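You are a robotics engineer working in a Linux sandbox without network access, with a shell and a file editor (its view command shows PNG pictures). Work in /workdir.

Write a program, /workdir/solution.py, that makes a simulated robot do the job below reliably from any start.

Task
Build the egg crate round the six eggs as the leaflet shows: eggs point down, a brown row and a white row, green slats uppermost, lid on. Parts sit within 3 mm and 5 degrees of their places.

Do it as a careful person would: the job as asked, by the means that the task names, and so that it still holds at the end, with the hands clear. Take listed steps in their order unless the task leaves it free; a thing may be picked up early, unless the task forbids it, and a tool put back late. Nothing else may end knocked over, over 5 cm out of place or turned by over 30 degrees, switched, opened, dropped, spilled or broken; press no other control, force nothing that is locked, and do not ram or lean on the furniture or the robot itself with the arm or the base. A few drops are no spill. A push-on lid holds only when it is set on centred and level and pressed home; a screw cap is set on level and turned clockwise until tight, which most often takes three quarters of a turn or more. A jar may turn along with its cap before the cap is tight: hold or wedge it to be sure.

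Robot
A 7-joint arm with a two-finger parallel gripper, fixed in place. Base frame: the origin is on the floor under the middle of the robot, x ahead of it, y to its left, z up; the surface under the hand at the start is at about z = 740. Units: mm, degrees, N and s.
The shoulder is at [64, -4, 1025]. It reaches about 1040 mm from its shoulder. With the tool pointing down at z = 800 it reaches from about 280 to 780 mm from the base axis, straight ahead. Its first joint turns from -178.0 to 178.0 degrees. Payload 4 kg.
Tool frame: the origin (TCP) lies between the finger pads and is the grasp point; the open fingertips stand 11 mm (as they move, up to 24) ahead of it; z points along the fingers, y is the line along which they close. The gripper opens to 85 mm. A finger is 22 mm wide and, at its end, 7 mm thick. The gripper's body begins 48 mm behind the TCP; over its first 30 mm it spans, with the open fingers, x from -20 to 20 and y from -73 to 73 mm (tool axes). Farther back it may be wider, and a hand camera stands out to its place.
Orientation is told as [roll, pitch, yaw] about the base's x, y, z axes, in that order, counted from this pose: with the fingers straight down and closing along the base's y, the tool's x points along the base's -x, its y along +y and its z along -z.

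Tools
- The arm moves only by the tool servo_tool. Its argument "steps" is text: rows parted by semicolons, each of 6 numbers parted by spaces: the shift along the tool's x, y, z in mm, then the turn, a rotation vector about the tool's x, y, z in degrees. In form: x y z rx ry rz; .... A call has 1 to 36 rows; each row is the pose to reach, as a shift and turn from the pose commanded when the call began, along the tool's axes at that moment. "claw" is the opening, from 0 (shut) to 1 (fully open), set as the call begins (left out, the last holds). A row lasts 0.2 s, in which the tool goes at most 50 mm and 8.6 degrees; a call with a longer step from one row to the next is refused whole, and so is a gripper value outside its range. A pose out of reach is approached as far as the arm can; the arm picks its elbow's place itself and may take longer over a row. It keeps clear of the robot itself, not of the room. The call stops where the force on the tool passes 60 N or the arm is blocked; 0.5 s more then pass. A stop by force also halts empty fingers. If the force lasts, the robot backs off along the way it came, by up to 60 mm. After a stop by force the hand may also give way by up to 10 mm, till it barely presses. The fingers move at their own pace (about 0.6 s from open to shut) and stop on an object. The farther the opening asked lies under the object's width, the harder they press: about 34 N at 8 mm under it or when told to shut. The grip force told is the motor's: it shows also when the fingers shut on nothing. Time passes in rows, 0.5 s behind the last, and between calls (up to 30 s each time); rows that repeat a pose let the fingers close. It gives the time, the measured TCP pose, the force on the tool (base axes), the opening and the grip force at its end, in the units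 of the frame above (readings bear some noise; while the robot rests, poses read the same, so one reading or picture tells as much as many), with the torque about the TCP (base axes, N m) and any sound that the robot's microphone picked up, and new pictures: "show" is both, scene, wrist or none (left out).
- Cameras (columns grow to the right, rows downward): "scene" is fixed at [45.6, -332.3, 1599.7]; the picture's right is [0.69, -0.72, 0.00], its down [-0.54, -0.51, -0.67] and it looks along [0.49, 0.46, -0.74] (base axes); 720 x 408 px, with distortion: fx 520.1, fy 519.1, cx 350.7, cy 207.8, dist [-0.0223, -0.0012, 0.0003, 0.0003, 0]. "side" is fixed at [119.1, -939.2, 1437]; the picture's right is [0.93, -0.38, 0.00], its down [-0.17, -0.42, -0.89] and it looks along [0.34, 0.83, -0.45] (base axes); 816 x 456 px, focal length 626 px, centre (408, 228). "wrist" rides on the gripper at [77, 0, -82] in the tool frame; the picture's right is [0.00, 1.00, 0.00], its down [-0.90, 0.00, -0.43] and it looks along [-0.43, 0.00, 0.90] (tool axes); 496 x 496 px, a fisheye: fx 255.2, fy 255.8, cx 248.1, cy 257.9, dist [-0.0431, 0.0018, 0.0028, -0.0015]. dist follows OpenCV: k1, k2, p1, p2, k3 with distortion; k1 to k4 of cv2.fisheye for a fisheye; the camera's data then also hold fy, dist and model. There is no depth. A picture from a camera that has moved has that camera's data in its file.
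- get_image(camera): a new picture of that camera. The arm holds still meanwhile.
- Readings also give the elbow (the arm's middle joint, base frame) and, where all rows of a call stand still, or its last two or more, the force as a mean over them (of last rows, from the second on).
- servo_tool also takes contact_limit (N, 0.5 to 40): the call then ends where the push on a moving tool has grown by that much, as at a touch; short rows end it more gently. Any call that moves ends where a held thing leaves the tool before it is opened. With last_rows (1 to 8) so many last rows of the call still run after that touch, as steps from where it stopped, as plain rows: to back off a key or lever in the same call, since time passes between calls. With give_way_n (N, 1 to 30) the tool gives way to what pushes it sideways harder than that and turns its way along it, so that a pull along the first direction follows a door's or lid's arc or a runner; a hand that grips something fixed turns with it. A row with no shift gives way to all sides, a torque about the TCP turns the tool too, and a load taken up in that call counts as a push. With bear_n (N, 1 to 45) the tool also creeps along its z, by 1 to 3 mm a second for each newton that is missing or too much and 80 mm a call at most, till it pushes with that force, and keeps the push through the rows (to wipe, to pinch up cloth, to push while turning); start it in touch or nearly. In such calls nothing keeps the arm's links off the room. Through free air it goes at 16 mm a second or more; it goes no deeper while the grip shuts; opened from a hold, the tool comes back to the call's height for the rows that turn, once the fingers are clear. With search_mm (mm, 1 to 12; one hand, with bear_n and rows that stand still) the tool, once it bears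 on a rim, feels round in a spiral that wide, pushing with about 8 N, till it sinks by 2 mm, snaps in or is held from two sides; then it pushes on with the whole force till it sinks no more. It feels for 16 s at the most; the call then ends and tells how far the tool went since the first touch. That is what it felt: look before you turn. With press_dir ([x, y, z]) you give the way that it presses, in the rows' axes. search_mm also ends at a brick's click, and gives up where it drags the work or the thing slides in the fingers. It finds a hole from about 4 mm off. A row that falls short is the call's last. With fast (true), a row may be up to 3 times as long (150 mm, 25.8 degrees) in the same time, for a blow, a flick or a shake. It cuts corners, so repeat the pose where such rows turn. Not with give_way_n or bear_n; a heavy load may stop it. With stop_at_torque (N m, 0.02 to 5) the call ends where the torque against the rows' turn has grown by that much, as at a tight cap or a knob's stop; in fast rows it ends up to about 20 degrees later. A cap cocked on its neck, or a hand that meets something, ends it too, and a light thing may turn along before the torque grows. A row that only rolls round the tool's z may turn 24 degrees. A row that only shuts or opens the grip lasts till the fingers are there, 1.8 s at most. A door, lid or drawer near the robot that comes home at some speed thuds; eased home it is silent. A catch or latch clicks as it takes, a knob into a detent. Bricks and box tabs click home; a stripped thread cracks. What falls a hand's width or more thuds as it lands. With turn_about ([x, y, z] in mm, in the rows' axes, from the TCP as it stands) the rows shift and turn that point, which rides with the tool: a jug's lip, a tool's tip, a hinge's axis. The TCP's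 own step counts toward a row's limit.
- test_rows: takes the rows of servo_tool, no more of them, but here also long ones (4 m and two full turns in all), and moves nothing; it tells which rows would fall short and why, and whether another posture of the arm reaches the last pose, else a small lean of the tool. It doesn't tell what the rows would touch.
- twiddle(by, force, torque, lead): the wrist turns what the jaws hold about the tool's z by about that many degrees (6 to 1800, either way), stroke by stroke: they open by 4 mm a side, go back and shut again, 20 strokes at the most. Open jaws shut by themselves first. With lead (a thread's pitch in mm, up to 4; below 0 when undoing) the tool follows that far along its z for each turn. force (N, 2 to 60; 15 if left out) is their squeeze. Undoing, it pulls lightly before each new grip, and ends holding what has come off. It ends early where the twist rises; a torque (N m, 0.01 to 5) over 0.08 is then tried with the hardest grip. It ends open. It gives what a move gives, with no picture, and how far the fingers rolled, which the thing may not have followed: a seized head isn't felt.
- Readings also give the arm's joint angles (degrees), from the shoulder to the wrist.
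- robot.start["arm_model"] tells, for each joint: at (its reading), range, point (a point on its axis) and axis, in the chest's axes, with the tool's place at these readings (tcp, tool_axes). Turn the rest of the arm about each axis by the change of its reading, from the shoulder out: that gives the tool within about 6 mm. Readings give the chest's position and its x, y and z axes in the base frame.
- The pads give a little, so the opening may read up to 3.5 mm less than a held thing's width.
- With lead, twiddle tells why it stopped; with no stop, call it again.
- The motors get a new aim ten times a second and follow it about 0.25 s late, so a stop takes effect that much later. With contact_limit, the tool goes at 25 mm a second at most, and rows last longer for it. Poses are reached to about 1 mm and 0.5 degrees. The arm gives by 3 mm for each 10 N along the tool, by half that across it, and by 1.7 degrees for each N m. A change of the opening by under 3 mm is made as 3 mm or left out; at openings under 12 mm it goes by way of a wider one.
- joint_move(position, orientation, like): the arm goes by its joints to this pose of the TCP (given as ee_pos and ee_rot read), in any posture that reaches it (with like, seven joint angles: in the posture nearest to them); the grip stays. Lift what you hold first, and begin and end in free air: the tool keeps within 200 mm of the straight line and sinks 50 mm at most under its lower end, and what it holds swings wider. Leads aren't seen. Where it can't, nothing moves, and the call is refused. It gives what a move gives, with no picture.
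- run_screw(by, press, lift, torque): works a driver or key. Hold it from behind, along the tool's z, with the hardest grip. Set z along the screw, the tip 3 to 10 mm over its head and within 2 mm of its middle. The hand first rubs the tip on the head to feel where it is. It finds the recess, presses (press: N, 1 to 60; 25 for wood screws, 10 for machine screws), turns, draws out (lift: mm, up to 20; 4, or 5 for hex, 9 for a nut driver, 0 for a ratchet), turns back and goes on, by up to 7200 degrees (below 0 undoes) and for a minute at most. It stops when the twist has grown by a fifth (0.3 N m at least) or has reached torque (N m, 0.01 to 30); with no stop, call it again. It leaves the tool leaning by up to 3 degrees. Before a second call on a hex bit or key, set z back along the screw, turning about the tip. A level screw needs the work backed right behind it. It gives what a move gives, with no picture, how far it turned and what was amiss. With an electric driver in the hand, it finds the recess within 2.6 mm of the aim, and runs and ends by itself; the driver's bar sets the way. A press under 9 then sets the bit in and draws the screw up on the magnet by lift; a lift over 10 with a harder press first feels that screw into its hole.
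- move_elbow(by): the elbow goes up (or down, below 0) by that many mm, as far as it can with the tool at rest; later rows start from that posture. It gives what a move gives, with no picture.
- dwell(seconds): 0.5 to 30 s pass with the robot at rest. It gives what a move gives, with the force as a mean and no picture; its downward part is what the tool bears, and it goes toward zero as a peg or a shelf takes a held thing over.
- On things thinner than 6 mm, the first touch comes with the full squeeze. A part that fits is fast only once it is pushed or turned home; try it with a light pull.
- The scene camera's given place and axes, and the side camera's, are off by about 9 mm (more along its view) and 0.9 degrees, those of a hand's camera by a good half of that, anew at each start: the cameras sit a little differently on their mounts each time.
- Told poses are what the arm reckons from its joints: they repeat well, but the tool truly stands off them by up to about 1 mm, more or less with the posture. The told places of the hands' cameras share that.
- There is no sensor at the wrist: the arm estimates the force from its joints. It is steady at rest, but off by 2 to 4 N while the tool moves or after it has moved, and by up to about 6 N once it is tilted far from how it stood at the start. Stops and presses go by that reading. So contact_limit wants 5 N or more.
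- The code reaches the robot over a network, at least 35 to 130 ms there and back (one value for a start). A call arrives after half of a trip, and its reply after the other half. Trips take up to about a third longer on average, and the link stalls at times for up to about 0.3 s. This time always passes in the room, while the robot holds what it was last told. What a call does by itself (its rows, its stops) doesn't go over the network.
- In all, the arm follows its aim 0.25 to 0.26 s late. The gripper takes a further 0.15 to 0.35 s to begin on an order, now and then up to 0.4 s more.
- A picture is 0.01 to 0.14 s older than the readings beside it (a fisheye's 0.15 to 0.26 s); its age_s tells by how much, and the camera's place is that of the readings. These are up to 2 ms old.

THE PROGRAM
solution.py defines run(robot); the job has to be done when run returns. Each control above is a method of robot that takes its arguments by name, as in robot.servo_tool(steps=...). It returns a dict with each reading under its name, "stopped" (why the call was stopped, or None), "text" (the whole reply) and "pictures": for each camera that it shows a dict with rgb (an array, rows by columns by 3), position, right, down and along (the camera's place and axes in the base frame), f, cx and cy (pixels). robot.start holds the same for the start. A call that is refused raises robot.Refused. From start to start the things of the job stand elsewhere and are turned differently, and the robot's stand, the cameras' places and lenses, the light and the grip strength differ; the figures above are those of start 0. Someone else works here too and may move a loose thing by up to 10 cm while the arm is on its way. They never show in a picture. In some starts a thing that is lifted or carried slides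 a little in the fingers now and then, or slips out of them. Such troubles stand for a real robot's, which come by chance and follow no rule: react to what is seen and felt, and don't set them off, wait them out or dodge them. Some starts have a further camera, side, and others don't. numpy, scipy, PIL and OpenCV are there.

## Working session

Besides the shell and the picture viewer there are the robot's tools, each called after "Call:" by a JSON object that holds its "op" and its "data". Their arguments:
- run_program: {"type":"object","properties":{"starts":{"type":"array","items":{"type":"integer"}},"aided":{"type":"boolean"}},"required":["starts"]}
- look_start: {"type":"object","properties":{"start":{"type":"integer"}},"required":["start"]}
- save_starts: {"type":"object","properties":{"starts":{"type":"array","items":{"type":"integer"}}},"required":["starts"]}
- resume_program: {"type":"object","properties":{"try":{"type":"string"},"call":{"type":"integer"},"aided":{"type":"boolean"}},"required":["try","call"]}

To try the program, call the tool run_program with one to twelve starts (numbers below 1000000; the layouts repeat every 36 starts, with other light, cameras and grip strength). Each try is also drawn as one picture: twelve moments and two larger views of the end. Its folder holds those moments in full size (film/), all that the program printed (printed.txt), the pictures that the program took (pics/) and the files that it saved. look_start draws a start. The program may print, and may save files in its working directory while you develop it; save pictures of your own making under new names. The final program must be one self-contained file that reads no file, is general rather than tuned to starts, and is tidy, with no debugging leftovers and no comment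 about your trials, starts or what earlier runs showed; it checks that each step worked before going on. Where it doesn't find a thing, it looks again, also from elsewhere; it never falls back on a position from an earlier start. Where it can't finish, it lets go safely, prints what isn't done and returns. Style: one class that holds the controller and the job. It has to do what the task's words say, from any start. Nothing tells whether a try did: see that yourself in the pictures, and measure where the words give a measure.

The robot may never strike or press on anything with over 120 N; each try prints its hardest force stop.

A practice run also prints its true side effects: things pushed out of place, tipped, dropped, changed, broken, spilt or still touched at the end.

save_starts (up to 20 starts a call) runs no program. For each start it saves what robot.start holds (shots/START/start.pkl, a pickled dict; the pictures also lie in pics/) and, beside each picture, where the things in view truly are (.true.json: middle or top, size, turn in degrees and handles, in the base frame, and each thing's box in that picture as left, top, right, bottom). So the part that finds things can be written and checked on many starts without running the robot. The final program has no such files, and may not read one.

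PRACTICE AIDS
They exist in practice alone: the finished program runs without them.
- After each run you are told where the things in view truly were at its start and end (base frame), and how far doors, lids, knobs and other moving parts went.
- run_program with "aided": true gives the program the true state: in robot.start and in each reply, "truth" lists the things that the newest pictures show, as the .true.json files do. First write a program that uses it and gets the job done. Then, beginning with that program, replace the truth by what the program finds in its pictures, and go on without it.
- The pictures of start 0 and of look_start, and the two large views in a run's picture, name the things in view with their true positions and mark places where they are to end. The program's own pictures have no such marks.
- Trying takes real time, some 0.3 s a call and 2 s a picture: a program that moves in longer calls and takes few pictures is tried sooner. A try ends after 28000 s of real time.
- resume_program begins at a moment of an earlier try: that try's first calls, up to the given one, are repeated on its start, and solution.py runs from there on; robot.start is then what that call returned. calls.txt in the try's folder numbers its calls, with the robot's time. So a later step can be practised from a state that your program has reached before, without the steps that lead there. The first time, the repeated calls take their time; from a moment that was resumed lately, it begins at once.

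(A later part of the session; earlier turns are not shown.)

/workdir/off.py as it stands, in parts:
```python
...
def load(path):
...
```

```bash
cd /workdir; sed -n 400,767p src/c_job.py
```

```text
                    egg.name, egg.colour, egg.place = f'{name} egg', colour, shift(*cell, EGG_FOOT)
                return
        raise RuntimeError('brown and white eggs cannot be told apart')

    # ------------------------------------------------------------ bringing things within reach

    def slide(self, thing, grip, opening, way):
        """Pinches a thing that is too far to work at, and slides it over the table."""
        dbg('SLIDE', thing.name, way)
        self.hover(thing, lambda: shift(z=45) @ thing.pose @ grip, claw=opening / FULL_OPENING)
        self.creep(thing.pose @ grip, contact_limit=10)
        try:
            self.grip(0)
            self.move(shift(*way) @ self.aim, pace=10)
        finally:
            self.grip(opening)
        thing.pose = shift(*way) @ thing.pose
        self.withdraw()

    def draw_frame_near(self):
        """Slides the frame toward the robot by a post, if the arm would not reach over its far side."""
        far = self.frame.pose @ shift(0, 60, 100) @ grip_pose(0, 15, 15, 6)
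        if stretch(far) > REACH - 5:
            way = turn(z=bearing(far))[:2, 0] * (REACH - 15 - stretch(far))
            self.slide(self.frame, shift(88, -60) @ grip_pose(0, POST_TOP - 14, 0, 20), 34, way)

    def draw_rack_near(self, rack):
        """Slides a rack a little toward the robot by the nearest part in it."""
        first = min(self.members(rack)[1:], key=lambda part: part.pose[1, 3])
        grip = self.choose_grip(first)
        if grip is None:
            raise RuntimeError(f'the {rack.name} is out of reach')
        self.slide(rack, inv(rack.pose) @ self.pick_pose(first, *grip), 18, -38 * rack.pose[:2, 1])

    def draw_lid_near(self):
        """Slides the lid under a fingertip to the table's near side and along it, until its handle is within reach."""
        lid = self.lid
        x, y = lid.pose[:2, 3]
        path = [(u - x, 10) for u in np.arange(x - 20, 365, -10)]
        turning = path[-1] if path else (0, 0)
        path += [(turning[0], v) for v in range(0, -200, -10)]
        goal = next((way for way in path if self.choose_lid_grip(shift(*way) @ lid.pose, 15)), path[-1])
        yaw = bearing(lid.pose) + 180 - heading(lid.pose)
        inside = 1 / np.abs(turn(z=yaw)[:2, 0] / [87, 59]).max()
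        touches = [turn(z=yaw) @ grip_pose(inside, LID_THICKNESS + 11 * np.sin(np.radians(lean)), lean, 0)
                   for lean in range(15, 65, 5)]
        touch = next((t for t in touches if stretch(shift(z=45) @ lid.pose @ t) < REACH - 10), touches[-1])
        dbg('SLIDE lid', goal, lid.pose[:3, 3], heading(lid.pose), np.degrees(np.arccos(-touch[2, 2])))
        self.hover(lid, lambda: shift(z=45) @ lid.pose @ touch, claw=0)
        pressed = shift(z=-5) @ lid.pose @ touch
        self.creep(pressed)
        dbg('  pressed', step_between(pressed, self.tool()), self.reply['ft_force'])
        if goal[1] < 10:
            self.creep(shift(*turning) @ pressed, row=10)
        self.creep(shift(*goal) @ pressed, row=10)
        dbg('  dragged', step_between(self.aim, self.tool()), self.reply['ft_force'])
        lid.pose = shift(*goal) @ lid.pose
        self.withdraw()
        self.locate(lid)

    # ------------------------------------------------------------ setting things in

    def tool_at(self, place, height):
        """The tool pose that holds the held thing this high over its place in the frame."""
        return self.frame.pose @ shift(z=height) @ place @ inv(self.held.pose)

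    def height_over(self, place):
        return (self.where(self.held) - self.frame.pose @ place)[2, 3]

    def wiggle(self, centre, radius):
        """Slides the held thing round a spiral and back to its middle, so that it finds its way in."""
        angles = np.radians(36 * np.arange(1, 26))
        radii = radius * np.minimum(0.4 + angles / (3 * np.pi), 1)
        self.send([shift(r * np.cos(a), r * np.sin(a)) @ centre for r, a in zip(radii, angles)] + [centre] * 2)

    def work_in(self, place, rim):
        """Lowers the held thing past a rim in short steps, wiggling it wherever it bears on something."""
        height, end, radii = rim + 1.5, rim - 7, [1.0, 1.6, 2.4, 3.2]
        self.move(self.tool_at(place, height))
        while True:
            goal = max(height - 4, end)
            self.creep(self.tool_at(place, goal))
            height = self.height_over(place)
            dbg('work', round(goal, 1), 'at', step_between(self.frame.pose @ shift(z=goal) @ place, self.where(self.held)), 'F', self.reply['ft_force'], self.reply['torque'])
            if height - goal > 1.2:
                if not radii:
                    raise RuntimeError('it does not go in')
                self.wiggle(self.tool_at(place, height - 2), radii.pop(0))
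                height = self.height_over(place)
                dbg('wiggled', height)
            elif goal == end:
                return

    def thread_in(self, place, rim):
        """Dips one end of the held slat into its slot, draws it home lengthwise, and brings the other end down.

        The end that passes the rim feels for its slot from side to side.
        """
        length = 2 * self.held.model.high[:, 0].max()

        def pose(along, side, first, second):
            pitch = turn(y=np.degrees((first - second) / length))
            return self.tool_at(place @ shift(along, side, (first + second) / 2) @ pitch, rim)

        feel = [(1.5 * np.sin(np.radians(45 * i)), height) for i, height in enumerate(np.linspace(3, -4.5, 33))]
        self.move(pose(1.2, 0, 3, 6))
        self.send([pose(1.2, side, height, 6) for side, height in feel]
                  + [pose(-0.2, side, -4.5, height) for side, height in feel])

    def lower(self, place, height, slack=4):
        """Lowers the held thing to this height over its place, or till it stands."""
        for _ in range(3):
            self.creep(self.tool_at(place, height), contact_limit=12)
            dbg('down', step_between(self.frame.pose @ place, self.where(self.held)), self.reply['ft_force'])
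            if self.height_over(place) < max(height, 0) + slack:
                return
            dbg('CAUGHT', self.held.name, self.height_over(place))
            self.wiggle(self.tool_at(place, self.height_over(place) - 1), 0.8)
        raise RuntimeError('it does not go down')

    def check_grip(self, view, looseness=IN_HAND):
        """Measures how the held thing sits in the fingers. Only of the lid is enough seen to follow a slide."""
        looseness, spreads = (SLID, WIDE) if self.held is self.lid else (looseness, NARROW)
        found = self.measure(self.held, [view], looseness, spreads=spreads)
        if found.share < 0.25:
            raise RuntimeError('it does not sit in the fingers as it should')
        self.put(self.held, found.pose, view.tool)

    def sight(self, place, height):
        """Holds the thing over its place and measures both in one picture."""
        view = self.hover(self.frame, lambda: self.tool_at(place, height))
        self.check_grip(view, IN_HAND if self.held.model is EGG else CARRIED)

    def peer(self, point):
        """Rises clear of the frame and takes a picture of it with the camera straight over one of its points."""
        high = shift(z=self.table + 125 - self.aim[2, 3]) @ self.aim
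        way = carry(self.frame.pose, point) - (high @ self.mount)[:3, 3]
        self.move(within_reach(high), within_reach(shift(*way[:2]) @ high), pace=25)
        view = self.look()
        if self.refit(self.frame, view) is None:
            raise RuntimeError('the frame is not where it stood')
        return view

    def leave(self, opening):
        """Lets go of the thing at its place. It counts as fallen until it has been seen there."""
        thing = self.held
        self.release(opening)
        thing.parent, thing.pose, thing.fallen = self.frame, thing.place, True

    def tick_off(self, thing):
        thing.parent, thing.pose, thing.fallen, thing.done = self.frame, thing.place, False, True

    def put_back(self):
        """Stands the held thing on a free spot of the table, or in its nest."""
        thing = self.held
        goal = min(self.rests(thing)[0], key=lambda goal: strain(goal @ inv(thing.pose)))
        self.put_down(goal, thing.width + 10)
        thing.pose, thing.fallen = self.level(thing.pose), False
        if thing.model is EGG:
            thing.parent, thing.pose = thing.home

    # ------------------------------------------------------------ dividers and slats

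    def pick_pose(self, part, lean, roll, along):
        """The tool pose for gripping a part that stands, tipped sideways by roll."""
        tipped = self.where(part) @ shift(z=4) @ turn(x=roll) @ shift(z=-4)
        return tipped @ grip_pose(along, part.top - 11, lean, part.width)

    def choose_grip(self, part):
        """The mildest lean, roll and place along the part with which the arm reaches it."""
        rolls = (0, 4, 8) if part.parent else (0,)
        grips = [(lean, roll, part.along) for roll in rolls for lean in range(15, part.steepest + 1, 5)]
        grips += [(lean, roll, part.model.high[:, 0].max() - 35) for roll in rolls for lean in range(15, 46, 5)]
        return next((grip for grip in grips if stretch(shift(z=45) @ self.pick_pose(part, *grip)) < REACH - 1), None)

    def take(self, part):
        """Takes a part that stands in its rack or on the table. Returns whether the grip is fit for setting it in."""
        rack = part.parent
        if not rack and heading(part.pose) > 0:
            part.pose = part.pose @ turn(z=180)
        if rack and self.choose_grip(part) is None:
            self.draw_rack_near(rack)
        if self.choose_grip(part) is None:
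            raise RuntimeError('it is out of reach')
        lean, roll, along = grip = self.choose_grip(part)
        dbg('GRIP', part.name, grip)

        def above():
            return shift(z=40) @ self.pick_pose(part, *grip)

        if rack:
            found = self.measure(part, [self.hover(rack, above, claw=18 / FULL_OPENING)], IN_SLOT)
        else:
            self.travel(above(), claw=18 / FULL_OPENING)
            found = self.measure(part, [self.look()], ON_TABLE, tone=None)
        if found.share > 0.4:
            self.put(part, found.pose)
        elif rack:
            part.fallen = True
            raise RuntimeError('it is not where it stood')
        pick = self.pick_pose(part, *grip)
        self.put(part, pick @ inv(grip_pose(along, part.top - 11, lean, part.width)))
        up = self.where(part)[:3, 2]
        self.move(shift(*15 * up) @ pick)
        self.seize(part, pick, part.width)
        self.move(shift(*14 * up) @ pick, shift(*14 * up) @ shift(z=31) @ pick, pace=15)
        self.check_grip(self.look())
        return along == part.along

    def check_part(self, part):
        """Makes sure, in a picture from the side, that a part sits at its place."""
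        part.fallen = True
        inward = 1 if inv(part.place)[1, 3] > 0 else -1
        view = self.peer(carry(part.place, [-20, 70 * inward, 0]))
        found = self.measure(part, [view], SET_IN, self.frame.pose @ part.place, WIDE)
        dbg('LEFT', part.name, found.change, found.share, found.count); dbg_truth(self, view)
        if found.share < 0.35 or norm(found.change[:2]) > 2.8 or found.change[2] > 4:
            raise RuntimeError('it does not sit at its place')
        self.tick_off(part)

    def set_part(self, part):
        if part.parent is self.frame:
            return self.check_part(part)
        if not self.take(part):
            self.put_back()
            self.take(part)
        place = part.place
        rim = part.rim - place[2, 3]
        self.sight(place, 100 - place[2, 3])
        self.sight(place, rim + 8)
        if part.rim == POST_TOP:
            self.thread_in(place, rim)
        else:
            self.work_in(place, rim)
        self.lower(place, part.gap or -2, 2.5 if part.gap else 4)
        self.leave(12)
        self.check_part(part)

    # ------------------------------------------------------------ eggs

    def egg_grip(self, egg):
        """The grip, and the egg's pose at its place, for fingers that close along a diagonal of the cell.

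        The hand leans no more than reach demands, and never toward a post.
        """
        x, y = egg.place[:2, 3]
        places = [shift(x, y, EGG_FOOT) @ turn(z=facing) for facing in (-135, -45, 45, 135)]
        places = [p for p in places if x == 0 or (p[0, 0] * x < 0 and p[1, 0] * y < 0)]
        for lean in range(0, 31, 6):
            slant = np.sin(np.radians(lean))
            grip = shift(z=EGG_WAIST) @ DOWN @ turn(y=lean) @ shift(z=6 - 11 * slant - tip_length(egg.width))
            place = min(places, key=lambda p: stretch(self.frame.pose @ p @ grip))
            if max(stretch(shift(z=65) @ self.facing_robot(egg) @ grip),
                   stretch(shift(z=95) @ self.frame.pose @ place @ grip)) < REACH - 3:
                dbg('GRIP', egg.name, lean, heading(place))
                return grip, place
        raise RuntimeError('it is out of reach')

    def facing_robot(self, egg):
        pose = shift(*self.where(egg)[:3, 3])
        return pose @ turn(z=bearing(pose) + 180)

    def seize_egg(self, egg, pick):
        """Grips an egg gently by its waist and lifts it."""
        self.move(shift(z=20) @ pick)
        self.seize(egg, pick, egg.width)
        self.move(shift(z=65) @ pick, pace=15)
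        self.check_grip(self.look())

    def take_egg(self, egg):
        egg.grip, egg.place = self.egg_grip(egg)
        view = self.hover(self.tray, lambda: shift(z=45) @ self.facing_robot(egg) @ egg.grip, claw=58 / FULL_OPENING)
        found = self.measure(egg, [view], (2, 2, 0.2, 0.01, 0.01, 0.01))
        if found.share < 0.35:
            egg.fallen = True
            raise RuntimeError('it is not in its nest')
        self.put(egg, found.pose)
        self.put(egg, self.facing_robot(egg))
        self.seize_egg(egg, self.where(egg) @ egg.grip)

    def seat_egg(self, egg):
        """Presses the held egg lightly into its hole and lets go."""
        self.sight(egg.place, 35)
        self.move(self.tool_at(egg.place, 12))
        self.lower(egg.place, -2.5, slack=8)
        self.leave(egg.width + 7)

    def set_egg(self, egg):
        """Brings an egg to its cell, if it is not there, and seats it anew while it leans."""
        if egg.parent is not self.frame:
            self.take_egg(egg)
            self.sight(egg.place, 95)
            self.seat_egg(egg)
        for most in (1.9, 2.2, 2.5, 3, 90):
            egg.fallen, egg.done = True, False
            view = self.peer(egg.place[:3, 3])
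            found = self.measure(egg, [view], LEANING, self.frame.pose @ egg.place)
            dbg('LEFT', egg.name, found.change, '|%.1f|' % norm(found.change[3:]), found.share, found.count); dbg_truth(self, view)
            if found.share < 0.4:
                raise RuntimeError('it does not sit at its place')
            if norm(found.change[3:]) < most:
                return self.tick_off(egg)
            dbg('REDO', egg.name, norm(found.change[3:]))
            self.put(egg, found.pose)
            self.travel(shift(z=70) @ found.pose @ egg.grip, claw=54 / FULL_OPENING)
            self.seize_egg(egg, found.pose @ egg.grip)
            self.seat_egg(egg)

    # ------------------------------------------------------------ the lid

    def lid_grip(self, lean, skew, along):
        return shift(along) @ turn(z=skew) @ grip_pose(0, 10 + 11 * np.sin(np.radians(lean)), lean, self.lid.width)

    def choose_lid_grip(self, pose, margin=5):
        """The mildest lean, skew and place along the handle with which the arm reaches a lid at this pose."""
        grips = sorted(product(range(15, 36, 5), range(-25, 26, 5), (0, 10)), key=lambda grip: np.abs(grip).sum())
        return next((grip for grip in grips if stretch(shift(z=50) @ pose @ self.lid_grip(*grip)) < REACH - margin), None)

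    def take_lid(self):
        """Lifts the lid by its handle; fingers that come askew turn it as they shut."""
        lid = self.lid
        lid.pose = min(lid.pose, lid.pose @ turn(z=180), key=lambda pose: stretch(pose @ self.lid_grip(30, 0, 0)))
        if self.choose_lid_grip(lid.pose) is None:
            self.draw_lid_near()
        if self.choose_lid_grip(lid.pose) is None:
            raise RuntimeError('it is still out of reach')
        lean, skew, along = self.choose_lid_grip(lid.pose)
        dbg('GRIP lid', lean, skew, along)
        grip = self.lid_grip(lean, skew, along)
        self.hover(lid, lambda: shift(z=50) @ lid.pose @ grip, claw=50 / FULL_OPENING)
        pick = lid.pose @ grip
        self.move(shift(z=28) @ pick)
        lid.pose = pick @ inv(self.lid_grip(lean, 0, along))
        self.seize(lid, pick, lid.width)
        self.move(shift(z=50) @ pick, pace=15)
        self.check_grip(self.look())

    def set_lid(self, lid):
        if lid.parent is self.frame:
            return self.press_lid()
        self.take_lid()
        self.sight(lid.place @ shift(x=130), 45)
        self.move(self.tool_at(lid.place, 32))
        self.check_grip(self.look())
        self.work_in(lid.place, PEG_TOP - LID_SEAT)
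        self.lower(lid.place, -2, slack=8)
        self.leave(lid.width + 14)
        self.withdraw(30)
        self.press_lid()

    def press_lid(self):
        """Presses on the handle with the shut fingers; their height tells whether the lid is home."""
        lid = self.lid
        top = self.frame.pose @ lid.place @ grip_pose(0, HANDLE_TOP, 0, 0)
        lid.fallen = True
        self.travel(shift(z=30) @ top, claw=0)
        self.move(shift(z=15) @ top)
        self.creep(shift(z=-12) @ top)
        proud = (self.tool() - top)[2, 3]
        dbg('pressed', step_between(top, self.tool()), self.reply['ft_force'])
        self.withdraw(60)
        view = self.watch(self.frame, 330)
        found = self.measure(lid, [view], SET_IN, self.frame.pose @ lid.place, WIDE)
        dbg('LEFT', lid.name, found.change, found.share, found.count); dbg_truth(self, view)
        if abs(proud) > 3 or found.share < 0.5:
            raise RuntimeError('it does not sit at its place')
        self.tick_off(lid)
```

```bash
cd /workdir; cat src/c_lost.py src/d_end.py src/z_dev.py x9.py
```

```text
    # ------------------------------------------------------------ finding what has fallen

    def views_round(self, spot):
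        """Three pictures of a spot. The hand stays over the table and in front of the leaflet."""
        over = shift(min(spot[0], 740), np.clip(spot[1], -170, 740), self.table)
        yaw = bearing(over)
        leans = sorted(range(0, 60, 5), key=lambda lean: abs(lean - 20 - (spot[0] - over[0, 3]) / 10))
        views = []
        for offset in (-95, -110, 250), (-5, 0, 250), (-95, 110, 250):
            poses = [self.viewpoint(carry(over @ turn(z=yaw), offset), 0, yaw - 180, lean) for lean in leans]
            self.travel(within_reach(min(poses, key=lambda pose: norm((within_reach(pose) - pose)[:3, 3]))))
            views.append(self.look())
        return views

    def mask_known(self, thing, views):
        """Masks in the views all edges that belong to other things."""
        others = self.others(thing)
        for view in views:
            camera = inv(view.tool @ self.mount)
            solids = [(model, camera @ pose) for model, pose in others]
            tracks = [edge_tracks(view, egg_outline(inv(pose)[:3, 3]) if model is EGG else model, pose,
                                  [solid for solid in solids if solid[1] is not pose], 1) for model, pose in solids]
            for pixel in np.concatenate([track.pixels for track in tracks]):
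                cv2.circle(view.mask, np.rint(pixel).astype(int).tolist(), 2, 0, -1)
        return views

    def guesses(self, thing, views, spot, span):
        """Poses round a spot, likeliest first, at which the views show something like the thing."""
        shots = [(view, view.tool @ self.mount, [(view.hand, view.tool)]) for view in views]
        if thing.model is EGG:
            line = np.linspace(-span, span, 101)
            points = np.array([(spot[0] + x, spot[1] + y, self.table + z) for x in line for y in line for z in (22, 38, 56)])
            likeness = egg_likeness(shots, points, thing.colour)
            for other in self.eggs:
                likeness[(other is not thing) & (norm(points - carry(self.where(other), [0, 0, EGG_WAIST])) < 36)] = 0
            dbg('  blob', points[likeness.argmax()], likeness.max())
            return [shift(*point) @ shift(z=-EGG_MIDDLE) for point in apart(points[np.argsort(-likeness)], 45, 4)]
        signed, near = GREEN if GREEN in thing.model.tone else LIGHT, span < 200
        sweeps = [(signed, (0,), 2), (signed, (50, -50, 90), 3), (FAINT, (0, 90), 3)]
        ranked = []
        for tone, rolls, cell in [(FAINT, (0, 8, -8), 3)] if thing is self.lid else sweeps if near else sweeps[1:]:
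            attitudes = [shift(z=z) @ turn(y=pitch) @ turn(x=roll) @ shift(z=-thing.pivot) for z, pitch, roll
                         in product(range(2, 100 if near else 40, 6), (0, 7, -7, 15, -15, 23, -23) if near else (0,), rolls)]
            attitudes = [pose for pose in attitudes if carry(pose, thing.model.points)[:, 2].min() > -4]
            models = [tipped(thing.model, pose, tone) for pose in attitudes]
            found = search(shots, models, shift(*spot[:2], self.table), span, 90, cell)
            dbg('  sweep', sorted([round(float(f.score), 2) for f in found])[::-1][:20:3])
            ranked.append([found[i].pose @ attitudes[i] for i in np.argsort([-f.score for f in found])[:6]])
        return list(chain(*zip(*ranked)))

    def fit_fallen(self, thing, views, guesses):
        """The best fit, free in all directions, from these guesses, each also turned over."""
        def best(poses, count, spreads=WIDE, looseness=FALLEN_EGG if thing.model is EGG else FALLEN):
            fits = [self.measure(thing, views, looseness, pose, spreads, tone) for pose in poses for tone in tones]
            return sorted(fits, key=lambda found: -found.share * found.count / (found.count + 100))[:count]

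        tones = (SHELL,) if thing.model is EGG else (ANY, FAINT)
        if thing.model is EGG:
            turns = [turn(z=yaw) @ turn(y=tilt) for tilt in (45, 100) for yaw in range(0, 360, 60)] + [turn(), turn(y=180)]
        else:
            turns = [shift(z=edge) @ turn(x=roll) @ shift(z=-edge)
                     for edge, roll in [(0, 0), *product((-14, 0, 14), (25, -25) if thing is not self.lid else ())]]
        fits = best(guesses, 3)
        fits = best([turned(thing, found.pose, rotation) for found in fits for rotation in turns], 4)
        for count in (2, 1):
            fits = best([found.pose for found in fits], count, NARROW)
        found = fits[0]
        if thing.model is EGG or thing is self.lid:
            return found
        slid = best([found.pose @ shift(x) for x in range(-42, 43, 3)], 2, (1.5,), FIXED)
        found = best([other.pose for other in slid + [found]], 1, NARROW)[0]
        middle = carry(found.pose, [0, 0, thing.pivot])
        if abs(found.pose[2, 1]) > 0.96 and abs(found.pose[2, 0]) < 0.05 and middle[2] < self.table + 7:
            flat = self.level(shift(*middle) @ turn(z=heading(found.pose)), thing.width / 2) @ turn(x=90)
            found = best([flat @ shift(z=-thing.pivot)], 1, NARROW, FLAT)[0]
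        ways_up = [found.pose, turned(thing, found.pose, turn(x=180))]
        dbg('  ways up', [(round(float(f.share), 3), f.pose[:3, 2]) for f in best(ways_up, 2, (1,), FIXED)])
        return best(ways_up if thing.notched else [max(ways_up, key=lambda pose: pose[2, 2])], 1, (1,), FIXED)[0]

    def search_round(self, thing, spot, likely):
        """Looks for a thing round a spot and at some likely poses. Returns its pose, or None."""
        views = self.mask_known(thing, self.views_round(spot))
        dbg_drop(self, thing, views)
        found = self.fit_fallen(thing, views, likely)
        if found.share < 0.65 or not any(matches(thing, found.pose, pose) for pose in likely):
            found = self.fit_fallen(thing, views, [found.pose] + self.guesses(thing, views, spot, 110))
        if found.share > 0.35 and norm(found.pose[:2, 3] - spot[:2]) > 80:
            found = self.fit_fallen(thing, self.mask_known(thing, self.views_round(found.pose[:3, 3])), [found.pose])
        dbg_found(self, thing, found, views)
        return found.pose if found.share > 0.48 and found.count > 40 else None

    def search_everywhere(self, thing):
        for x in (476, 580, 390):
            guesses = self.guesses(thing, self.mask_known(thing, self.overview(x)), (620, 280), 560)
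            for spot in apart(np.array(guesses)[:, :3, 3], 100, 3):
                pose = self.search_round(thing, spot, [min(guesses, key=lambda guess: norm(guess[:3, 3] - spot))])
                if pose is not None:
                    return pose
        raise RuntimeError('it is not to be seen')

    def refind(self, thing):
        """Finds a thing that may have fallen. It no longer counts as fallen if it stands as it should somewhere."""
        last = self.where(thing)
        stands = [(parent, pose) for parent, pose in ((self.frame, thing.place), thing.home) if parent]
        pose = self.search_round(thing, last[:3, 3], [last] + [parent.pose @ pose for parent, pose in stands])
        pose = self.search_everywhere(thing) if pose is None else pose
        thing.parent, thing.pose = None, pose
        for parent, place in stands:
            if matches(thing, pose, parent.pose @ place):
                thing.parent, thing.pose, thing.fallen = parent, place, False
        if thing.fallen and thing.model is not EGG and matches(thing, pose, self.level(pose)):
            thing.pose = self.level(pose) @ turn(z=180 * (heading(pose) > 0))
            thing.fallen = thing is not self.lid and not self.easy_to_take(thing, thing.pose)
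        dbg('FOUND at', thing.parent and thing.parent.name, thing.fallen)

    # ------------------------------------------------------------ setting right what has fallen

    def in_the_way(self, tool, opening, solids):
        """Whether the open hand would meet the table or a solid on its way to this pose."""
        hand = hand_model(round(opening))
        near = tool @ shift(z=-APPROACH)
        poses = [tool, tool @ shift(z=-APPROACH / 2)] + [shift(z=z) @ near for z in (0, 20, 45)]
        solids = [solid for solid in solids if norm(solid[1][:2, 3] - tool[:2, 3]) < 380]
        return (carry(tool, corners(hand))[:, 2].min() < self.table - 1.5
                or any(meet(hand, model, inv(pose) @ place) for pose in poses for model, place in solids))

    def easy_to_take(self, part, pose):
        pick = pose @ grip_pose(part.along, part.top - 11, 15, part.width)
        return strain(pick) < 1 and not self.in_the_way(pick, 18, self.others(part))

    def rests(self, thing):
        """Where a thing can be set down: poses upright, on end and lying. Eggs go to their nests."""
        yaws = [turn(z=yaw) for yaw in range(0, 360, 30)]
        if thing.model is EGG:
            upright = [self.tray.pose @ thing.home[1] @ yaw for yaw in yaws]
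            return upright, [], [turned(thing, pose, turn(y=tilt)) for pose in upright for tilt in (90, -90)]
        taken = np.concatenate([carry(pose, model.points) for model, pose in self.others(thing)])
        spots = [shift(x, y, self.table) for x in (360, 400, 440) for y in range(-100, 560, 80)]
        room = [norm((taken - spot[:3, 3])[:, :2]).min() for spot in spots]
        spots = [spot for spot, r in zip(spots, room) if r > min(130, max(room) - 10)][-8:]
        upright = [spot @ yaw for spot in spots for yaw in yaws]

        def tipped_over(height, *rotations):
            return [shift(z=height) @ pose @ r @ shift(z=-thing.pivot) for pose in upright for r in rotations]

        return ([pose for pose in upright if abs(wrap(heading(pose) + 90, 180)) < 35],
                tipped_over(thing.model.high[:, 0].max(), turn(y=90), turn(y=-90)), tipped_over(9, turn(x=90), turn(x=-90)))

    def ways(self, thing, pose, goals):
        """Grips and goals, easiest first, for bringing a thing from a pose to one of the goals."""
        others = self.others(thing)
        grips = egg_grips(pose) if thing.model is EGG else part_grips(thing)
        grips = [(strain(pose @ grip.tool), grip) for grip in grips]
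        ways = [(max(first, strain(goal @ grip.tool)), grip, goal) for first, grip in grips if first < 1 for goal in goals]
        for _, grip, goal in sorted((way for way in ways if way[0] < 1), key=lambda way: way[0] + way[1].drawback):
            if grip.free is None:
                grip.free = (all(norm(step_between(tool, pose @ grip.tool)) > 12 for tool in self.failed)
                             and not self.in_the_way(pose @ grip.tool, grip.opening, others + [(thing.model, pose)]))
            if grip.free and not self.in_the_way(goal @ grip.tool, grip.opening, others):
                yield grip, goal

    def plan(self, thing):
        """The next grip and goal on the way to standing a thing upright.

        A part that lies flat can be gripped by its edges only. It is stood on end,
        where its faces are free; that needs a grip that is known to be square.
        """
        pose = thing.pose
        upright, on_end, lying = self.rests(thing)
        square = abs(pose[2, 1]) > 0.9999

        @lru_cache(None)
        def leads_on(goal):
            return next(self.ways(thing, np.array(goal), upright), None)

        ways = chain(self.ways(thing, pose, upright),
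                     (way for way in self.ways(thing, pose, lying if thing.model is EGG else on_end)
                      if (square or not way[0].by_edges) and leads_on(tuple(map(tuple, way[1])))),
                     self.ways(thing, pose, lying))
        return next(ways, None)

    def plan_nudge(self, part):
        """A pose for a fingertip on a part, and the shortest way to slide it to where it can be gripped.

        A part that leans is taken to come flat under the finger.
        """
        others = self.others(part)
        waist = part.model.points[abs(part.model.points[:, 0]) < 20]
        top = shift(*carry(part.pose, [0, 0, part.pivot])[:2], carry(part.pose, waist)[:, 2].max())
        flat = turned(part, part.pose, turn(x=wrap(90 - np.degrees(np.arctan2(*part.pose[2, 1:3])), 180)))
        flat = shift(z=top[2, 3] - carry(flat, waist)[:, 2].max()) @ flat
        touches = [top @ turn(z=heading(flat) + yaw) @ grip_pose(-11 * (lean > 0), 11 * np.sin(np.radians(lean)), lean, 0)
                   for lean in range(0, 61, 15) for yaw in (0, 180, 90, 270)]
        touches = [touch for touch in touches if strain(touch) < 1 and not self.in_the_way(touch, 0, others)]
        upright, _, lying = self.rests(part)
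        for distance, angle in product((10, 20, 35, 60, 100), (90, 270, 45, 135, 225, 315, 0, 180)):
            way = turn(z=heading(flat) + angle)[:3, 0] * distance
            path = [shift(*way * s) for s in np.linspace(1, 0, distance // 10, endpoint=False)]
            if any(meet(part.model, model, inv(shift(z=4) @ step @ flat) @ place) for step in path for model, place in others):
                continue
            touch = next((t for t in touches if strain(path[0] @ t) < 1 and not self.in_the_way(path[0] @ t, 0, others)), None)
            if touch is not None and next(self.ways(part, path[0] @ flat, upright + lying), None):
                return touch, way * (1 + 4 / distance)
        raise RuntimeError('it cannot be gripped where it lies')

    def put_down(self, goal, opening):
        """Stands the held thing at the goal, eases off, lets it come to rest between the fingers and backs away."""
        put = goal @ inv(self.held.pose)
        self.swoop(shift(z=15) @ put)
        self.creep(shift(z=-3 if self.held.model is EGG else -9) @ put, row=1.5, contact_limit=10)
        dbg('set down', step_between(put, self.tool()), self.reply['ft_force'])
        self.move(shift(z=(self.tool() - put)[2, 3]) @ put)
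        dbg('eased', step_between(put, self.tool()), self.reply['ft_force'])
        self.held.fallen = True
        self.release(self.held_width + 3.5)
        self.send([self.aim] * 4)
        self.grip(opening)
        self.move(within_reach(self.aim @ shift(z=-APPROACH)), pace=15)

    def nudge(self, thing):
        touch, way = self.plan_nudge(thing)
        dbg('NUDGE', way, 'tilt', np.degrees(np.arccos(-touch[2, 2])))
        self.swoop(shift(z=APPROACH) @ touch, claw=0)
        self.creep(shift(z=-4) @ touch, contact_limit=12)
        dbg('  pressed', step_between(touch, self.tool()), self.reply['ft_force'])
        self.creep(shift(*way) @ self.aim, row=5)
        dbg('  dragged', step_between(self.aim, self.tool()), self.reply['ft_force'])
        thing.pose = shift(*way) @ thing.pose
        self.withdraw()

    def regrip(self, thing, grip, goal):
        dbg_plan(self, thing, grip, goal)
        self.failed.append(thing.pose @ grip.tool)
        self.swoop(thing.pose @ grip.tool @ shift(z=-APPROACH), claw=grip.opening / FULL_OPENING)
        found = self.measure(thing, [self.look()], AS_FOUND, tone=FAINT)
        if found.share < 0.3 and found.count > 15:
            raise RuntimeError('it is not where it lay')
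        thing.pose = found.pose
        self.move(thing.pose @ grip.tool @ shift(z=-APPROACH / 2))
        self.seize(thing, thing.pose @ grip.tool, grip.width, 3)
        self.put_down(goal, grip.opening)
        self.failed.pop()

    def set_right(self, thing):
        """Grips a fallen part or egg anew until it stands upright, on the table or in its nest."""
        for _ in range(7):
            if thing.model is EGG:
                thing.pose = tilted_about_y(thing.pose)
            way = self.plan(thing)
            self.unwind()
            if way:
                self.regrip(thing, *way)
            elif thing.model is EGG:
                raise RuntimeError('it cannot be gripped where it lies')
            else:
                self.nudge(thing)
            if thing.model is EGG or abs(thing.pose[2, 0]) < 0.9:
                self.unwind()
                self.grip(0)
                if not way:
                    self.locate(thing.home[0])
                self.refind(thing)
            if not thing.fallen:
                return
        raise RuntimeError('it does not stay upright')
    # ------------------------------------------------------------ the whole job

    def recover(self, thing):
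        """After a step that went wrong: frees the hand, finds what the step needs and stands it upright."""
        if self.held:
            self.put_back()
        self.unwind()
        self.grip(0)
        if thing is not self.lid or self.frame.pose is None:
            self.locate(self.frame)
        source = thing.home[0] or thing
        if not source.fallen:
            self.locate(source)
        if thing.fallen:
            self.refind(thing)
        if thing.fallen and thing is not self.lid:
            self.set_right(thing)

    def attempt(self, step, thing):
        """Brings a thing to its place, trying again when something goes wrong."""
        dbg('=====', thing.name, self.reply['time_s'])
        for tries in range(8):
            try:
                if tries:
                    self.recover(thing)
                if thing.parent is not self.frame:
                    self.draw_frame_near()
                return step(thing)
            except RuntimeError as trouble:
                dbg('TROUBLE', thing.name, trouble, self.reply['time_s'], self.reply['ee_pos']); dbg_after(self, thing)
                print(f'The {thing.name}: {trouble}.')
        raise RuntimeError(f'the {thing.name} could not be set in')

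    def build(self):
        for tries in range(3, 0, -1):
            try:
                self.survey()
                break
            except RuntimeError as trouble:
                dbg('TROUBLE survey', trouble)
                if tries == 1:
                    raise
                print(f'Looking again: {trouble}.')
        steps = [(self.set_part, self.dividers), (self.set_egg, 2 * self.eggs), (self.set_part, self.slats),
                 (self.set_lid, [self.lid])]
        for step, things in steps:
            for thing in things:
                self.attempt(step, thing)

    def give_up(self, reason):
        """Puts down what is held, takes the hand away and tells what is not done."""
        missing = [t.name for t in self.dividers + self.eggs + self.slats + [self.lid] if not t.done]
        print(f'Stopped: {reason}. Not set in: {", ".join(missing)}.')
        dbg('FAILED', reason)
        try:
            if self.held:
                self.withdraw()
                self.put_back()
            self.withdraw(120)
        except RuntimeError as trouble:
            print(f'The hand could not be cleared: {trouble}.')


def run(robot):
    job = EggCrate(robot)
    try:
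        job.build()
        print('The crate is built and its lid is on.')
    except RuntimeError as trouble:
        job.give_up(trouble)


import pickle as _pk, os as _os
np.set_printoptions(suppress=True, linewidth=200, precision=2)
_log = open('dbg.txt', 'w'); _n = [0, 0, 0]
def dbg(*a, level=1):
    print(*[round(float(x), 2) if isinstance(x, (float, np.floating)) else x for x in a], file=_log, flush=True)
def dbg_call(job):
    _n[2] += 1
    r = job.reply
    if r['stopped']: dbg('STOPPED', r['stopped'], r['ee_pos'], r['ft_force'], r['grip_width'], 't', r['time_s'])
    for l in r['text'].split('\n'):
        if 'sound' in l or 'hear' in l or 'microphone' in l: dbg('SOUND', l, 't', r['time_s'])
def dbg_view(job, view, reply):
    _n[0] += 1; view.n = _n[0]; view.rgb = reply['pictures']['wrist']['rgb']
    tr = view.truth = reply.get('truth')
    if tr and job.held is not None:
        m = job.held.model; c = carry(job.where(job.held, view.tool), [0, 0, m.high[:, 2].max() / 2])
        t = min(tr, key=lambda t: norm(np.array(t.get('centre', [0, 0, 0])) - c))
        dbg('  TRUTH', t['name'], 'off', (np.array(t['centre']) - c) @ job.where(job.held, view.tool)[:3, :3], 'tilt', t.get('tilt'), 'w', job.reply['grip_width'], 't', job.reply['time_s'])
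def dbg_fit(job, thing, shots, pose, r):
    if not _log: return
    dbg('  fit', _n[1] + 1, 'view', shots[0][0].n, thing.name, r.numbers, 'share %.2f/%d' % (r.share, r.count))
    if len(shots) > 1: return
    for view, model, camera, solids in shots:
        _n[1] += 1
        v = Record(**{k: x for k, x in vars(view).items() if k not in ('image', 'rgb', 'mask')})
        if not _os.path.exists('view%04d.png' % view.n): cv2.imwrite('view%04d.png' % view.n, view.rgb[..., ::-1])
        _pk.dump((thing.name, v, model, camera @ pose, [(Record(low=m.low, high=m.high), p) for m, p in solids], job.mount), open('fit%04d.pkl' % _n[1], 'wb'))
def dbg_truth(job, view):
    out = []
    for t in view.truth or []:
        c = carry(inv(job.frame.pose), t['centre'])
        if abs(c[0]) < 100 and abs(c[1]) < 72 and 'frame' not in t['name']: out.append('%s %.1f %.1f %.1f t%s' % (t['name'], *c, t.get('tilt')))
    if out: dbg('   IN', '; '.join(out))
def dbg_state(job, name, **more):
    _pk.dump(({k: v for k, v in vars(job).items() if k not in ('robot', 'views', 'reply')}, more), open(name, 'wb'))
def dbg_after(job, thing):
    for cam in ('scene',):
        r = job.robot.get_image(camera=cam)
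        for t in r.get('truth') or []:
            if t['name'].split()[-1] == thing.name.split()[-1]: dbg('   after', t['name'], t['centre'], t.get('yaw'), t.get('tilt'))
_drops = []
def dbg_drop(job, thing, views):
    _drops.append(0)
    vs = [Record(**{k: x for k, x in vars(v).items() if k != 'image'}) for v in views]
    dbg_state(job, 'drop%d.pkl' % len(_drops), views=vs, index=[i for i, t in enumerate(job.things) if t is thing][0], truth=[t for v in views for t in v.truth or []])
def dbg_found(job, thing, found, views):
    c = carry(found.pose, [0, 0, 28.2 if thing.model is EGG else 16 if thing is job.lid else thing.pivot])
    tr = [t for v in views for t in v.truth or [] if thing.name.split()[-1] in t['name'] and 'frame' not in t['name']]
    t = min(tr, key=lambda t: norm(c - t['centre'])) if tr else dict(centre=c * 0, tilt=None)
    dbg('FOUND', thing.name, 'drop%d' % len(_drops), '%.2f/%d' % (found.share, found.count), c.round(), 'tilt %.0f pitch %.0f' % (np.degrees(np.arccos(np.clip(found.pose[2, 2], -1, 1))), np.degrees(np.arcsin(np.clip(found.pose[2, 0], -1, 1)))), '| err', (c - t['centre']).round(1), 'tilt', t['tilt'], 't', job.reply['time_s'])
def dbg_plan(job, thing, grip, goal):
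    a, b = thing.pose @ grip.tool, goal @ grip.tool
    d = lambda p: '(yaw %.0f tilt %.0f cam %.1f strain %.2f)' % (tool_yaw(p), np.degrees(np.arccos(-p[2, 2])), p[2, 0], strain(p))
    dbg('PLAN', 'edges' if grip.by_edges else 'faces', 'w %.0f/%.0f' % (grip.width, grip.opening), d(a), '->', d(b), goal[:3, 3].round(), 'up', goal[2, :3].round(1), 't', job.reply['time_s'])

class Dropper(EggCrate):
    armed=False
    def sight(self, place, height):
        t=self.held
        if not hasattr(t,'dropped'):
            t.dropped=True
            self.armed=self.rng.random()<(0.35 if t.model is EGG else 0.6 if t.notched else 0.45)
        try: return super().sight(place,height)
        finally: self.armed=False
    def send(self, poses, **options):
        if self.armed and self.held and len(poses)>8:
            self.armed=False
            xy=np.array([p[:2,3] for p in poses]); d=norm(xy-xy[0]); u=self.rng.random()**1.7
            k=max(1,int(np.searchsorted(d,max(u*d[-1],3))))
            super().send(poses[:k])
            t=self.held; t.pose,t.fallen,self.held=self.where(t),True,None
            dbg('DROP',t.name,'u %.2f'%u,t.pose[:3,3].round(),self.reply['time_s'])
            super().send([self.aim]*2,claw=(t.width+5)/85)
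            raise RuntimeError('dropped')
        return super().send(poses,**options)
    def attempt(self,step,thing):
        try: super().attempt(step,thing); dbg('OK',thing.name,self.reply['time_s'])
        except RuntimeError as e:
            dbg('FAILED',e); self.held=None; thing.parent=thing.pose=None; self.grip(50); self.withdraw()
            self.eggs[:]=[e for e in self.eggs if e is not thing]

def run(robot):
    j=Dropper(robot); j.rng=np.random.default_rng(int(abs(robot.start['ee_pos'][0])*10)+SEED)
    try: j.build()
    except Exception as e:
        import traceback; dbg('FAILED',traceback.format_exc())
SEED=1
```

```bash
cd /workdir; cat off.py e2.py e4.py e9.py st.sh; ls runs | tail -30; ls runs/027_start43 | grep drop
```

```text
import os; os.environ['OMP_NUM_THREADS']='1'
import sys,pickle,glob,time,types
from mont import mont
S=types.ModuleType('S'); src=''.join(open('/workdir/src/'+f).read() for f in ('a_core.py','b_models.py','c_job.py','c_lost.py','d_end.py'))
S.dbg=lambda *a,**k: VERB and print(*a); VERB=False
for n in 'dbg_fit dbg_view dbg_call dbg_truth dbg_drop dbg_found dbg_plan'.split(): setattr(S,n,lambda *a,**k:None)
exec(src,S.__dict__); globals().update({k:v for k,v in vars(S).items() if not k.startswith('__')})
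np.set_printoptions(suppress=True,linewidth=170,precision=1)
def load(path):
    st,m=pickle.load(open(path,'rb'))
    j=EggCrate.__new__(EggCrate); vars(j).update(st); j.reply=None; j.failed=[]
    for t in j.things:
        if 'egg' in t.name and 'tray' not in t.name: t.model=EGG
        t.notched="divider" in t.name
        if 'rack' in t.name: t.model=rack_model(165,5) if 'long' in t.name else rack_model(109,6)
    for v in m['views']: v.image=cv2.GaussianBlur(v.rgb.astype(np.float32),(0,0),0.6); v.mask=np.ones((496,496),np.uint8)
    return j,j.things[m['index']],m['views'],m['truth']
def draw(j,th,v,pose,size=130,scale=2):
    im=cv2.resize(np.ascontiguousarray(v.rgb[...,::-1]),None,fx=scale,fy=scale,interpolation=cv2.INTER_CUBIC)
    T=inv(v.tool@j.mount)@pose
    m=egg_outline(inv(T)[:3,3]) if th.model is EGG else th.model
    v2=Record(**{**vars(v),'mask':np.ones((496,496),np.uint8)})
    t=edge_tracks(v2,m,T,[],1)
    for p in t.pixels[::2]: cv2.circle(im,tuple(np.rint(((p+0.5)*scale-0.5)*16).astype(int).tolist()),16,(255,60,0),-1,cv2.LINE_AA,4)
    c=project(v,carry(T,[0,0,15]))*scale
    return cv2.getRectSubPix(im,(2*size*scale,2*size*scale),(float(c[0]),float(c[1])))
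from off import *
from multiprocessing import Pool
def job(path):
    j,th,views,tr=load(path); t0=time.time()
    spot=j.where(th)[:3,3]
    j.mask_known(th,views); t1=time.time()
    g=j.guesses(th,views,spot,110); t2=time.time()
    f=j.fit_fallen(th,views,g); t3=time.time()
    c=carry(f.pose,[0,0,28.2 if th.model is EGG else th.pivot])
    key=th.name.split()[-1]
    t=min([t for t in tr if key in t['name'] and 'frame' not in t['name']] or [dict(centre=[0,0,0],tilt=0,yaw=0)],key=lambda t:norm(c-t['centre']))
    out=''
    if th is not j.lid:
        th.parent=None; th.pose=tilted_about_y(f.pose) if th.model is EGG else f.pose
        try:
            w=j.plan(th)
            if w is None:
                touch,way=j.plan_nudge(th); raise RuntimeError('nudge %s tilt %.0f'%(way.round(),np.degrees(np.arccos(-touch[2,2]))))
            grip,goal=w; a,b=th.pose@grip.tool,goal@grip.tool
            d = lambda p: '(y%.0f t%.0f s%.2f)' % (tool_yaw(p), np.degrees(np.arccos(-p[2, 2])), strain(p))
            out=' '.join(map(str,('edges' if grip.by_edges else 'faces','%.0f/%.0f d%.2f'%(grip.width,grip.opening,grip.drawback),d(a),d(b),goal[:2,3].round(),goal[2,:3].round())))
        except RuntimeError as e: out=str(e)
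    print(path[9:-4],th.name,'%.2f/%d'%(f.share,f.count),c.round(),'tilt %.0f'%np.degrees(np.arccos(f.pose[2,2])),'p%.0f'%np.degrees(np.arcsin(f.pose[2,0])),'| err',c-t['centre'],t['tilt'],'T %.0f %.0f %.0f'%(t2-t1,t3-t2,time.time()-t3),out,flush=True)
    return draw(j,th,views[1],f.pose,100,1 if len(sys.argv)>2 else 2)
if __name__=='__main__':
    P=sorted(sum([glob.glob('runs/'+a) for a in sys.argv[1:]],[]))
    with Pool(2) as p: ims=p.map(job,P,1)
    mont(ims,8,'v/m.png')
from off import *
from multiprocessing import Pool
def job(path):
    j,th,views,tr=load(path); t0=time.time()
    if th.model is EGG: return
    spot=j.where(th)[:3,3]
    j.mask_known(th,views)
    g=j.guesses(th,views,spot,120)
    key=th.name.split()[-1]
    ts=[t for t in tr if key in t['name'] and 'frame' not in t['name']]
    out=[path[9:-4]+' '+th.name]
    for k,p in enumerate(g):
        c0=carry(p,[0,0,th.pivot]); s=''
        for tone in (ANY,FAINT):
            f=j.measure(th,views,FALLEN,p,WIDE,tone)
            c=carry(f.pose,[0,0,th.pivot]); t=min(ts,key=lambda t:norm(c-t['centre']))
            s+=' | %.2f/%d e%.0f t%.0f/%s'%(f.share,f.count,norm(c-t['centre']),np.degrees(np.arccos(f.pose[2,2])),t['tilt'])
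        out.append('  %s %s %s'%('SF'[k%2],c0.round(),s))
    print('\n'.join(out[:9]),flush=True)
if __name__=='__main__':
    P=sorted(sum([glob.glob('runs/'+a) for a in sys.argv[1:]],[]))
    with Pool(2) as p: p.map(job,P,1)
from off import *
j,th,views,tr=load('runs/'+sys.argv[1])
c=np.array([float(x) for x in sys.argv[2].split(',')])
j.mask_known(th,views)
ims=[]
for v in views:
    im=np.ascontiguousarray(v.rgb[...,::-1]).copy()
    if len(sys.argv)>3: im[v.mask==0]=im[v.mask==0]*0.5+np.array([127,0,0])
    p=project(v,carry(inv(v.tool@j.mount),c))
    ims.append(cv2.resize(cv2.getRectSubPix(im,(240,240),(float(p[0]),float(p[1]))),None,fx=2,fy=2,interpolation=cv2.INTER_CUBIC))
mont(ims,len(ims),'v/m.png')
for d in runs/$1_start*; do echo "## ${d#runs/}"; grep -E "${3:-TROUBLE|SOUND|FAILED|SLIDE|LATE|MOVED|CAUGHT|FOUND [^a]|DROP|PLAN|NUDGE|Error}" $d/dbg.txt | sed 's/; the commanded pose is now the measured one//' | grep -v 'TROUBLE.*dropped' | cut -c1-${2:-130} | uniq -w 40; done
017_start46
017_start47
017_start51
017_start52
017_start53
017_start54
017_start55
017_start56
017_start57
017_start59
018_start56
019_start54
019_start59
020_start45
020_start47
020_start56
021_start45
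021_start47
021_start56
022_start37
022_start39
023_start37
024_start37
025_start37
026_start37
026_start39
027_start41
027_start43
027_start48
027_start50
drop1.pkl
drop10.pkl
drop11.pkl
drop12.pkl
drop13.pkl
drop14.pkl
drop15.pkl
drop16.pkl
drop17.pkl
drop18.pkl
drop19.pkl
drop2.pkl
drop20.pkl
drop21.pkl
drop22.pkl
drop23.pkl
drop24.pkl
drop25.pkl
drop26.pkl
drop27.pkl
drop28.pkl
drop29.pkl
drop3.pkl
drop30.pkl
drop31.pkl
drop32.pkl
drop33.pkl
drop34.pkl
drop35.pkl
drop36.pkl
drop37.pkl
drop38.pkl
drop39.pkl
drop4.pkl
drop40.pkl
drop41.pkl
drop42.pkl
drop43.pkl
drop44.pkl
drop45.pkl
drop46.pkl
drop47.pkl
drop5.pkl
drop6.pkl
drop7.pkl
drop8.pkl
drop9.pkl
```

```bash
cd /workdir; time python3 e4.py 027_start43/drop1.pkl 027_start43/drop13.pkl 027_start50/drop1.pkl; grep -n -E "DROP|FOUND|TROUBLE|after" runs/027_start43/dbg.txt | head -30 | cut -c1-170; grep -n -E "DROP|FOUND|TROUBLE|after" runs/027_start50/dbg.txt | head -12 | cut -c1-170
```

```text
start43/drop13 cross divider
  S [227. 185. 765.]  | 0.47/423 e146 t8/90 | 0.49/423 e146 t8/90
  F [234. 389. 831.]  | 0.43/481 e219 t97/90 | 0.44/481 e219 t96/90
  S [282. 419. 837.]  | 0.14/375 e218 t12/90 | 0.16/375 e218 t12/90
  F [227. 177. 765.]  | 0.48/423 e148 t8/90 | 0.47/423 e148 t8/90
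  S [231. 383. 837.]  | 0.39/466 e218 t97/90 | 0.41/464 e219 t96/90
  F [225. 176. 765.]  | 0.48/423 e148 t8/90 | 0.48/423 e148 t8/90
  S [283. 421. 837.]  | 0.20/363 e220 t14/90 | 0.21/361 e220 t13/90
  F [237. 185. 789.]  | 0.24/450 e140 t50/90 | 0.23/451 e139 t53/90
start43/drop1 long divider
  S [778. 328. 801.]  | 0.32/725 e122 t3/1 | 0.34/728 e122 t3/1
  F [766. 330. 837.]  | 0.49/491 e121 t45/1 | 0.49/496 e121 t45/1
  S [787. 411. 819.]  | 0.42/276 e160 t37/1 | 0.42/275 e160 t37/1
  F [782. 332. 795.]  | 0.32/726 e122 t3/1 | 0.33/723 e122 t3/1
  S [775. 339. 825.]  | 0.47/476 e126 t44/1 | 0.47/488 e127 t45/1
  F [784. 408. 825.]  | 0.31/359 e167 t26/1 | 0.36/364 e171 t27/1
  S [754. 320. 837.]  | 0.39/499 e114 t25/1 | 0.39/483 e114 t22/1
  F [772. 342. 837.]  | 0.51/452 e138 t57/1 | 0.52/452 e138 t57/1
start50/drop1 long divider
  S [828. 475. 831.]  | 0.37/563 e111 t19/90 | 0.37/557 e112 t18/90
  F [808. 399. 753.]  | 0.42/1019 e67 t36/90 | 0.43/1018 e67 t38/90
  S [826. 477. 825.]  | 0.35/607 e108 t15/90 | 0.37/586 e112 t17/90
  F [826. 473. 837.]  | 0.28/399 e103 t36/90 | 0.18/387 e112 t29/90
  S [781. 348. 813.]  | 0.39/857 e118 t67/90 | 0.42/858 e117 t67/90
  F [829. 477. 831.]  | 0.40/520 e118 t13/90 | 0.42/514 e119 t14/90
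  S [828. 475. 825.]  | 0.36/575 e109 t21/90 | 0.36/585 e108 t20/90
  F [805. 330. 759.]  | 0.40/997 e125 t40/90 | 0.48/1007 e125 t47/90
57:DROP long divider u 0.83 [664. 300. 851.] 102.3
59:TROUBLE long divider dropped 104.5 [662.4, 291.8, 889.3]
60:   after long divider [664.0, 300.0, 773.0] -98.0 1
61:   after cross divider [716.0, 45.0, 762.0] -90.0 0
62:   after cross divider [760.0, 45.0, 762.0] -90.0 0
492:FOUND long divider drop1 0.29/909 [778. 357. 828.] tilt 71 pitch -26 | err [113.6  57.4  54.6] tilt 1 t 160.4
784:FOUND long divider drop2 0.58/968 [829. 126. 731.] tilt 38 pitch -0 | err [ 69.3  80.9 -31. ] tilt 0 t 217.6
785:FOUND at None True
789:TROUBLE long divider it cannot be gripped where it lies 253.8 [520.2, 79.9, 1029.5]
790:   after long divider [664.0, 300.0, 773.0] -98.0 1
791:   after cross divider [716.0, 45.0, 762.0] -90.0 0
792:   after cross divider [760.0, 45.0, 762.0] -90.0 0
1103:FOUND long divider drop3 0.60/860 [828. 149. 731.] tilt 148 pitch -0 | err [ 67.9 103.6 -31. ] tilt 0 t 273.0
1104:FOUND at None True
1541:FOUND long divider drop4 0.81/559 [663. 300. 771.] tilt 1 pitch -0 | err [-0.9  0.1 -1.7] tilt 1 t 382.6
1542:FOUND at None True
1867:FOUND long divider drop5 0.78/954 [360. 540. 753.] tilt 0 pitch 0 | err [-0.1 -0.4 -0.6] tilt 0 t 440.4
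1868:FOUND at None False
1905:DROP cross divider u 0.12 [711.  76. 849.] 507.2
1907:TROUBLE cross divider dropped 508.6 [704.8, 48.8, 888.8]
1908:   after long divider [651.0, 241.0, 760.0] -101.0 0
1909:   after cross divider [730.0, 81.0, 761.0] -78.0 99
1910:   after cross divider [760.0, 44.0, 762.0] -90.0 0
2222:FOUND cross divider drop6 0.74/597 [730.  82. 759.] tilt 97 pitch -9 | err [-0.2  1.1 -1.9] tilt 99 t 527.5
2223:FOUND at None True
2542:FOUND cross divider drop7 0.74/624 [723.  72. 760.] tilt 88 pitch -10 | err [-1.1  0.9 -0.4] tilt 88 t 595.4
2543:FOUND at None True
2872:FOUND cross divider drop8 0.83/691 [361. 220. 741.] tilt 90 pitch 0 | err [-0.2 -0.3 -0.9] tilt 90 t 681.5
2873:FOUND at None True
2898:TROUBLE cross divider it is not where it lay 772.9 [416.7, 332.4, 810.0]
57:DROP long divider u 0.07 [706. 447. 850.] 103.1
59:TROUBLE long divider dropped 104.5 [704.2, 437.1, 889.5]
60:   after long divider [756.0, 440.0, 742.0] -103.0 90
61:   after cross divider [702.0, 44.0, 762.0] -90.0 0
62:   after cross divider [746.0, 44.0, 762.0] -90.0 0
491:FOUND long divider drop1 0.43/1001 [809. 391. 752.] tilt 48 pitch -0 | err [ 53.  -49.4  10.5] tilt 90 t 160.9
901:FOUND long divider drop2 0.24/914 [930. 257. 815.] tilt 153 pitch -25 | err [ 174.1 -182.9   73.3] tilt 90 t 256.4
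1306:FOUND long divider drop3 0.44/842 [601. 825. 806.] tilt 57 pitch -0 | err [-155.1  385.2   64.4] tilt 90 t 313.1
1593:FOUND long divider drop4 0.53/879 [800. 355. 743.] tilt 160 pitch -0 | err [ 44.3 -85.4   1.2] tilt 90 t 332.7
1594:FOUND at None True
1604:TROUBLE long divider the fingers missed it 384.2 [788.8, 357.6, 770.0]
1605:   after long divider [756.0, 440.0, 742.0] -103.0 90
real	1m2.288s
user	1m34.274s
sys	0m1.175s
```

```bash
cd /workdir; ls shots | tr '\n' ' '; python3 - <<'E'
import json,glob
for d in sorted(glob.glob('shots/*'),key=lambda s:int(s.split('/')[1])):
    f=sorted(glob.glob(d+'/**/*scene*.true.json',recursive=True))
    if not f: continue
    T=json.load(open(f[0]))
    T=T if isinstance(T,list) else T.get('things',T)
    for t in T:
        if 'leaf' in t['name'] or 'table' in t['name']: print(d,{k:v for k,v in t.items() if k!='box'})
E
python3 e9.py 027_start50/drop1.pkl 790,420,742
```

```text
0 1 10 11 12 13 14 15 16 17 18 19 2 20 21 22 23 3 4 5 6 7 8 9 
```

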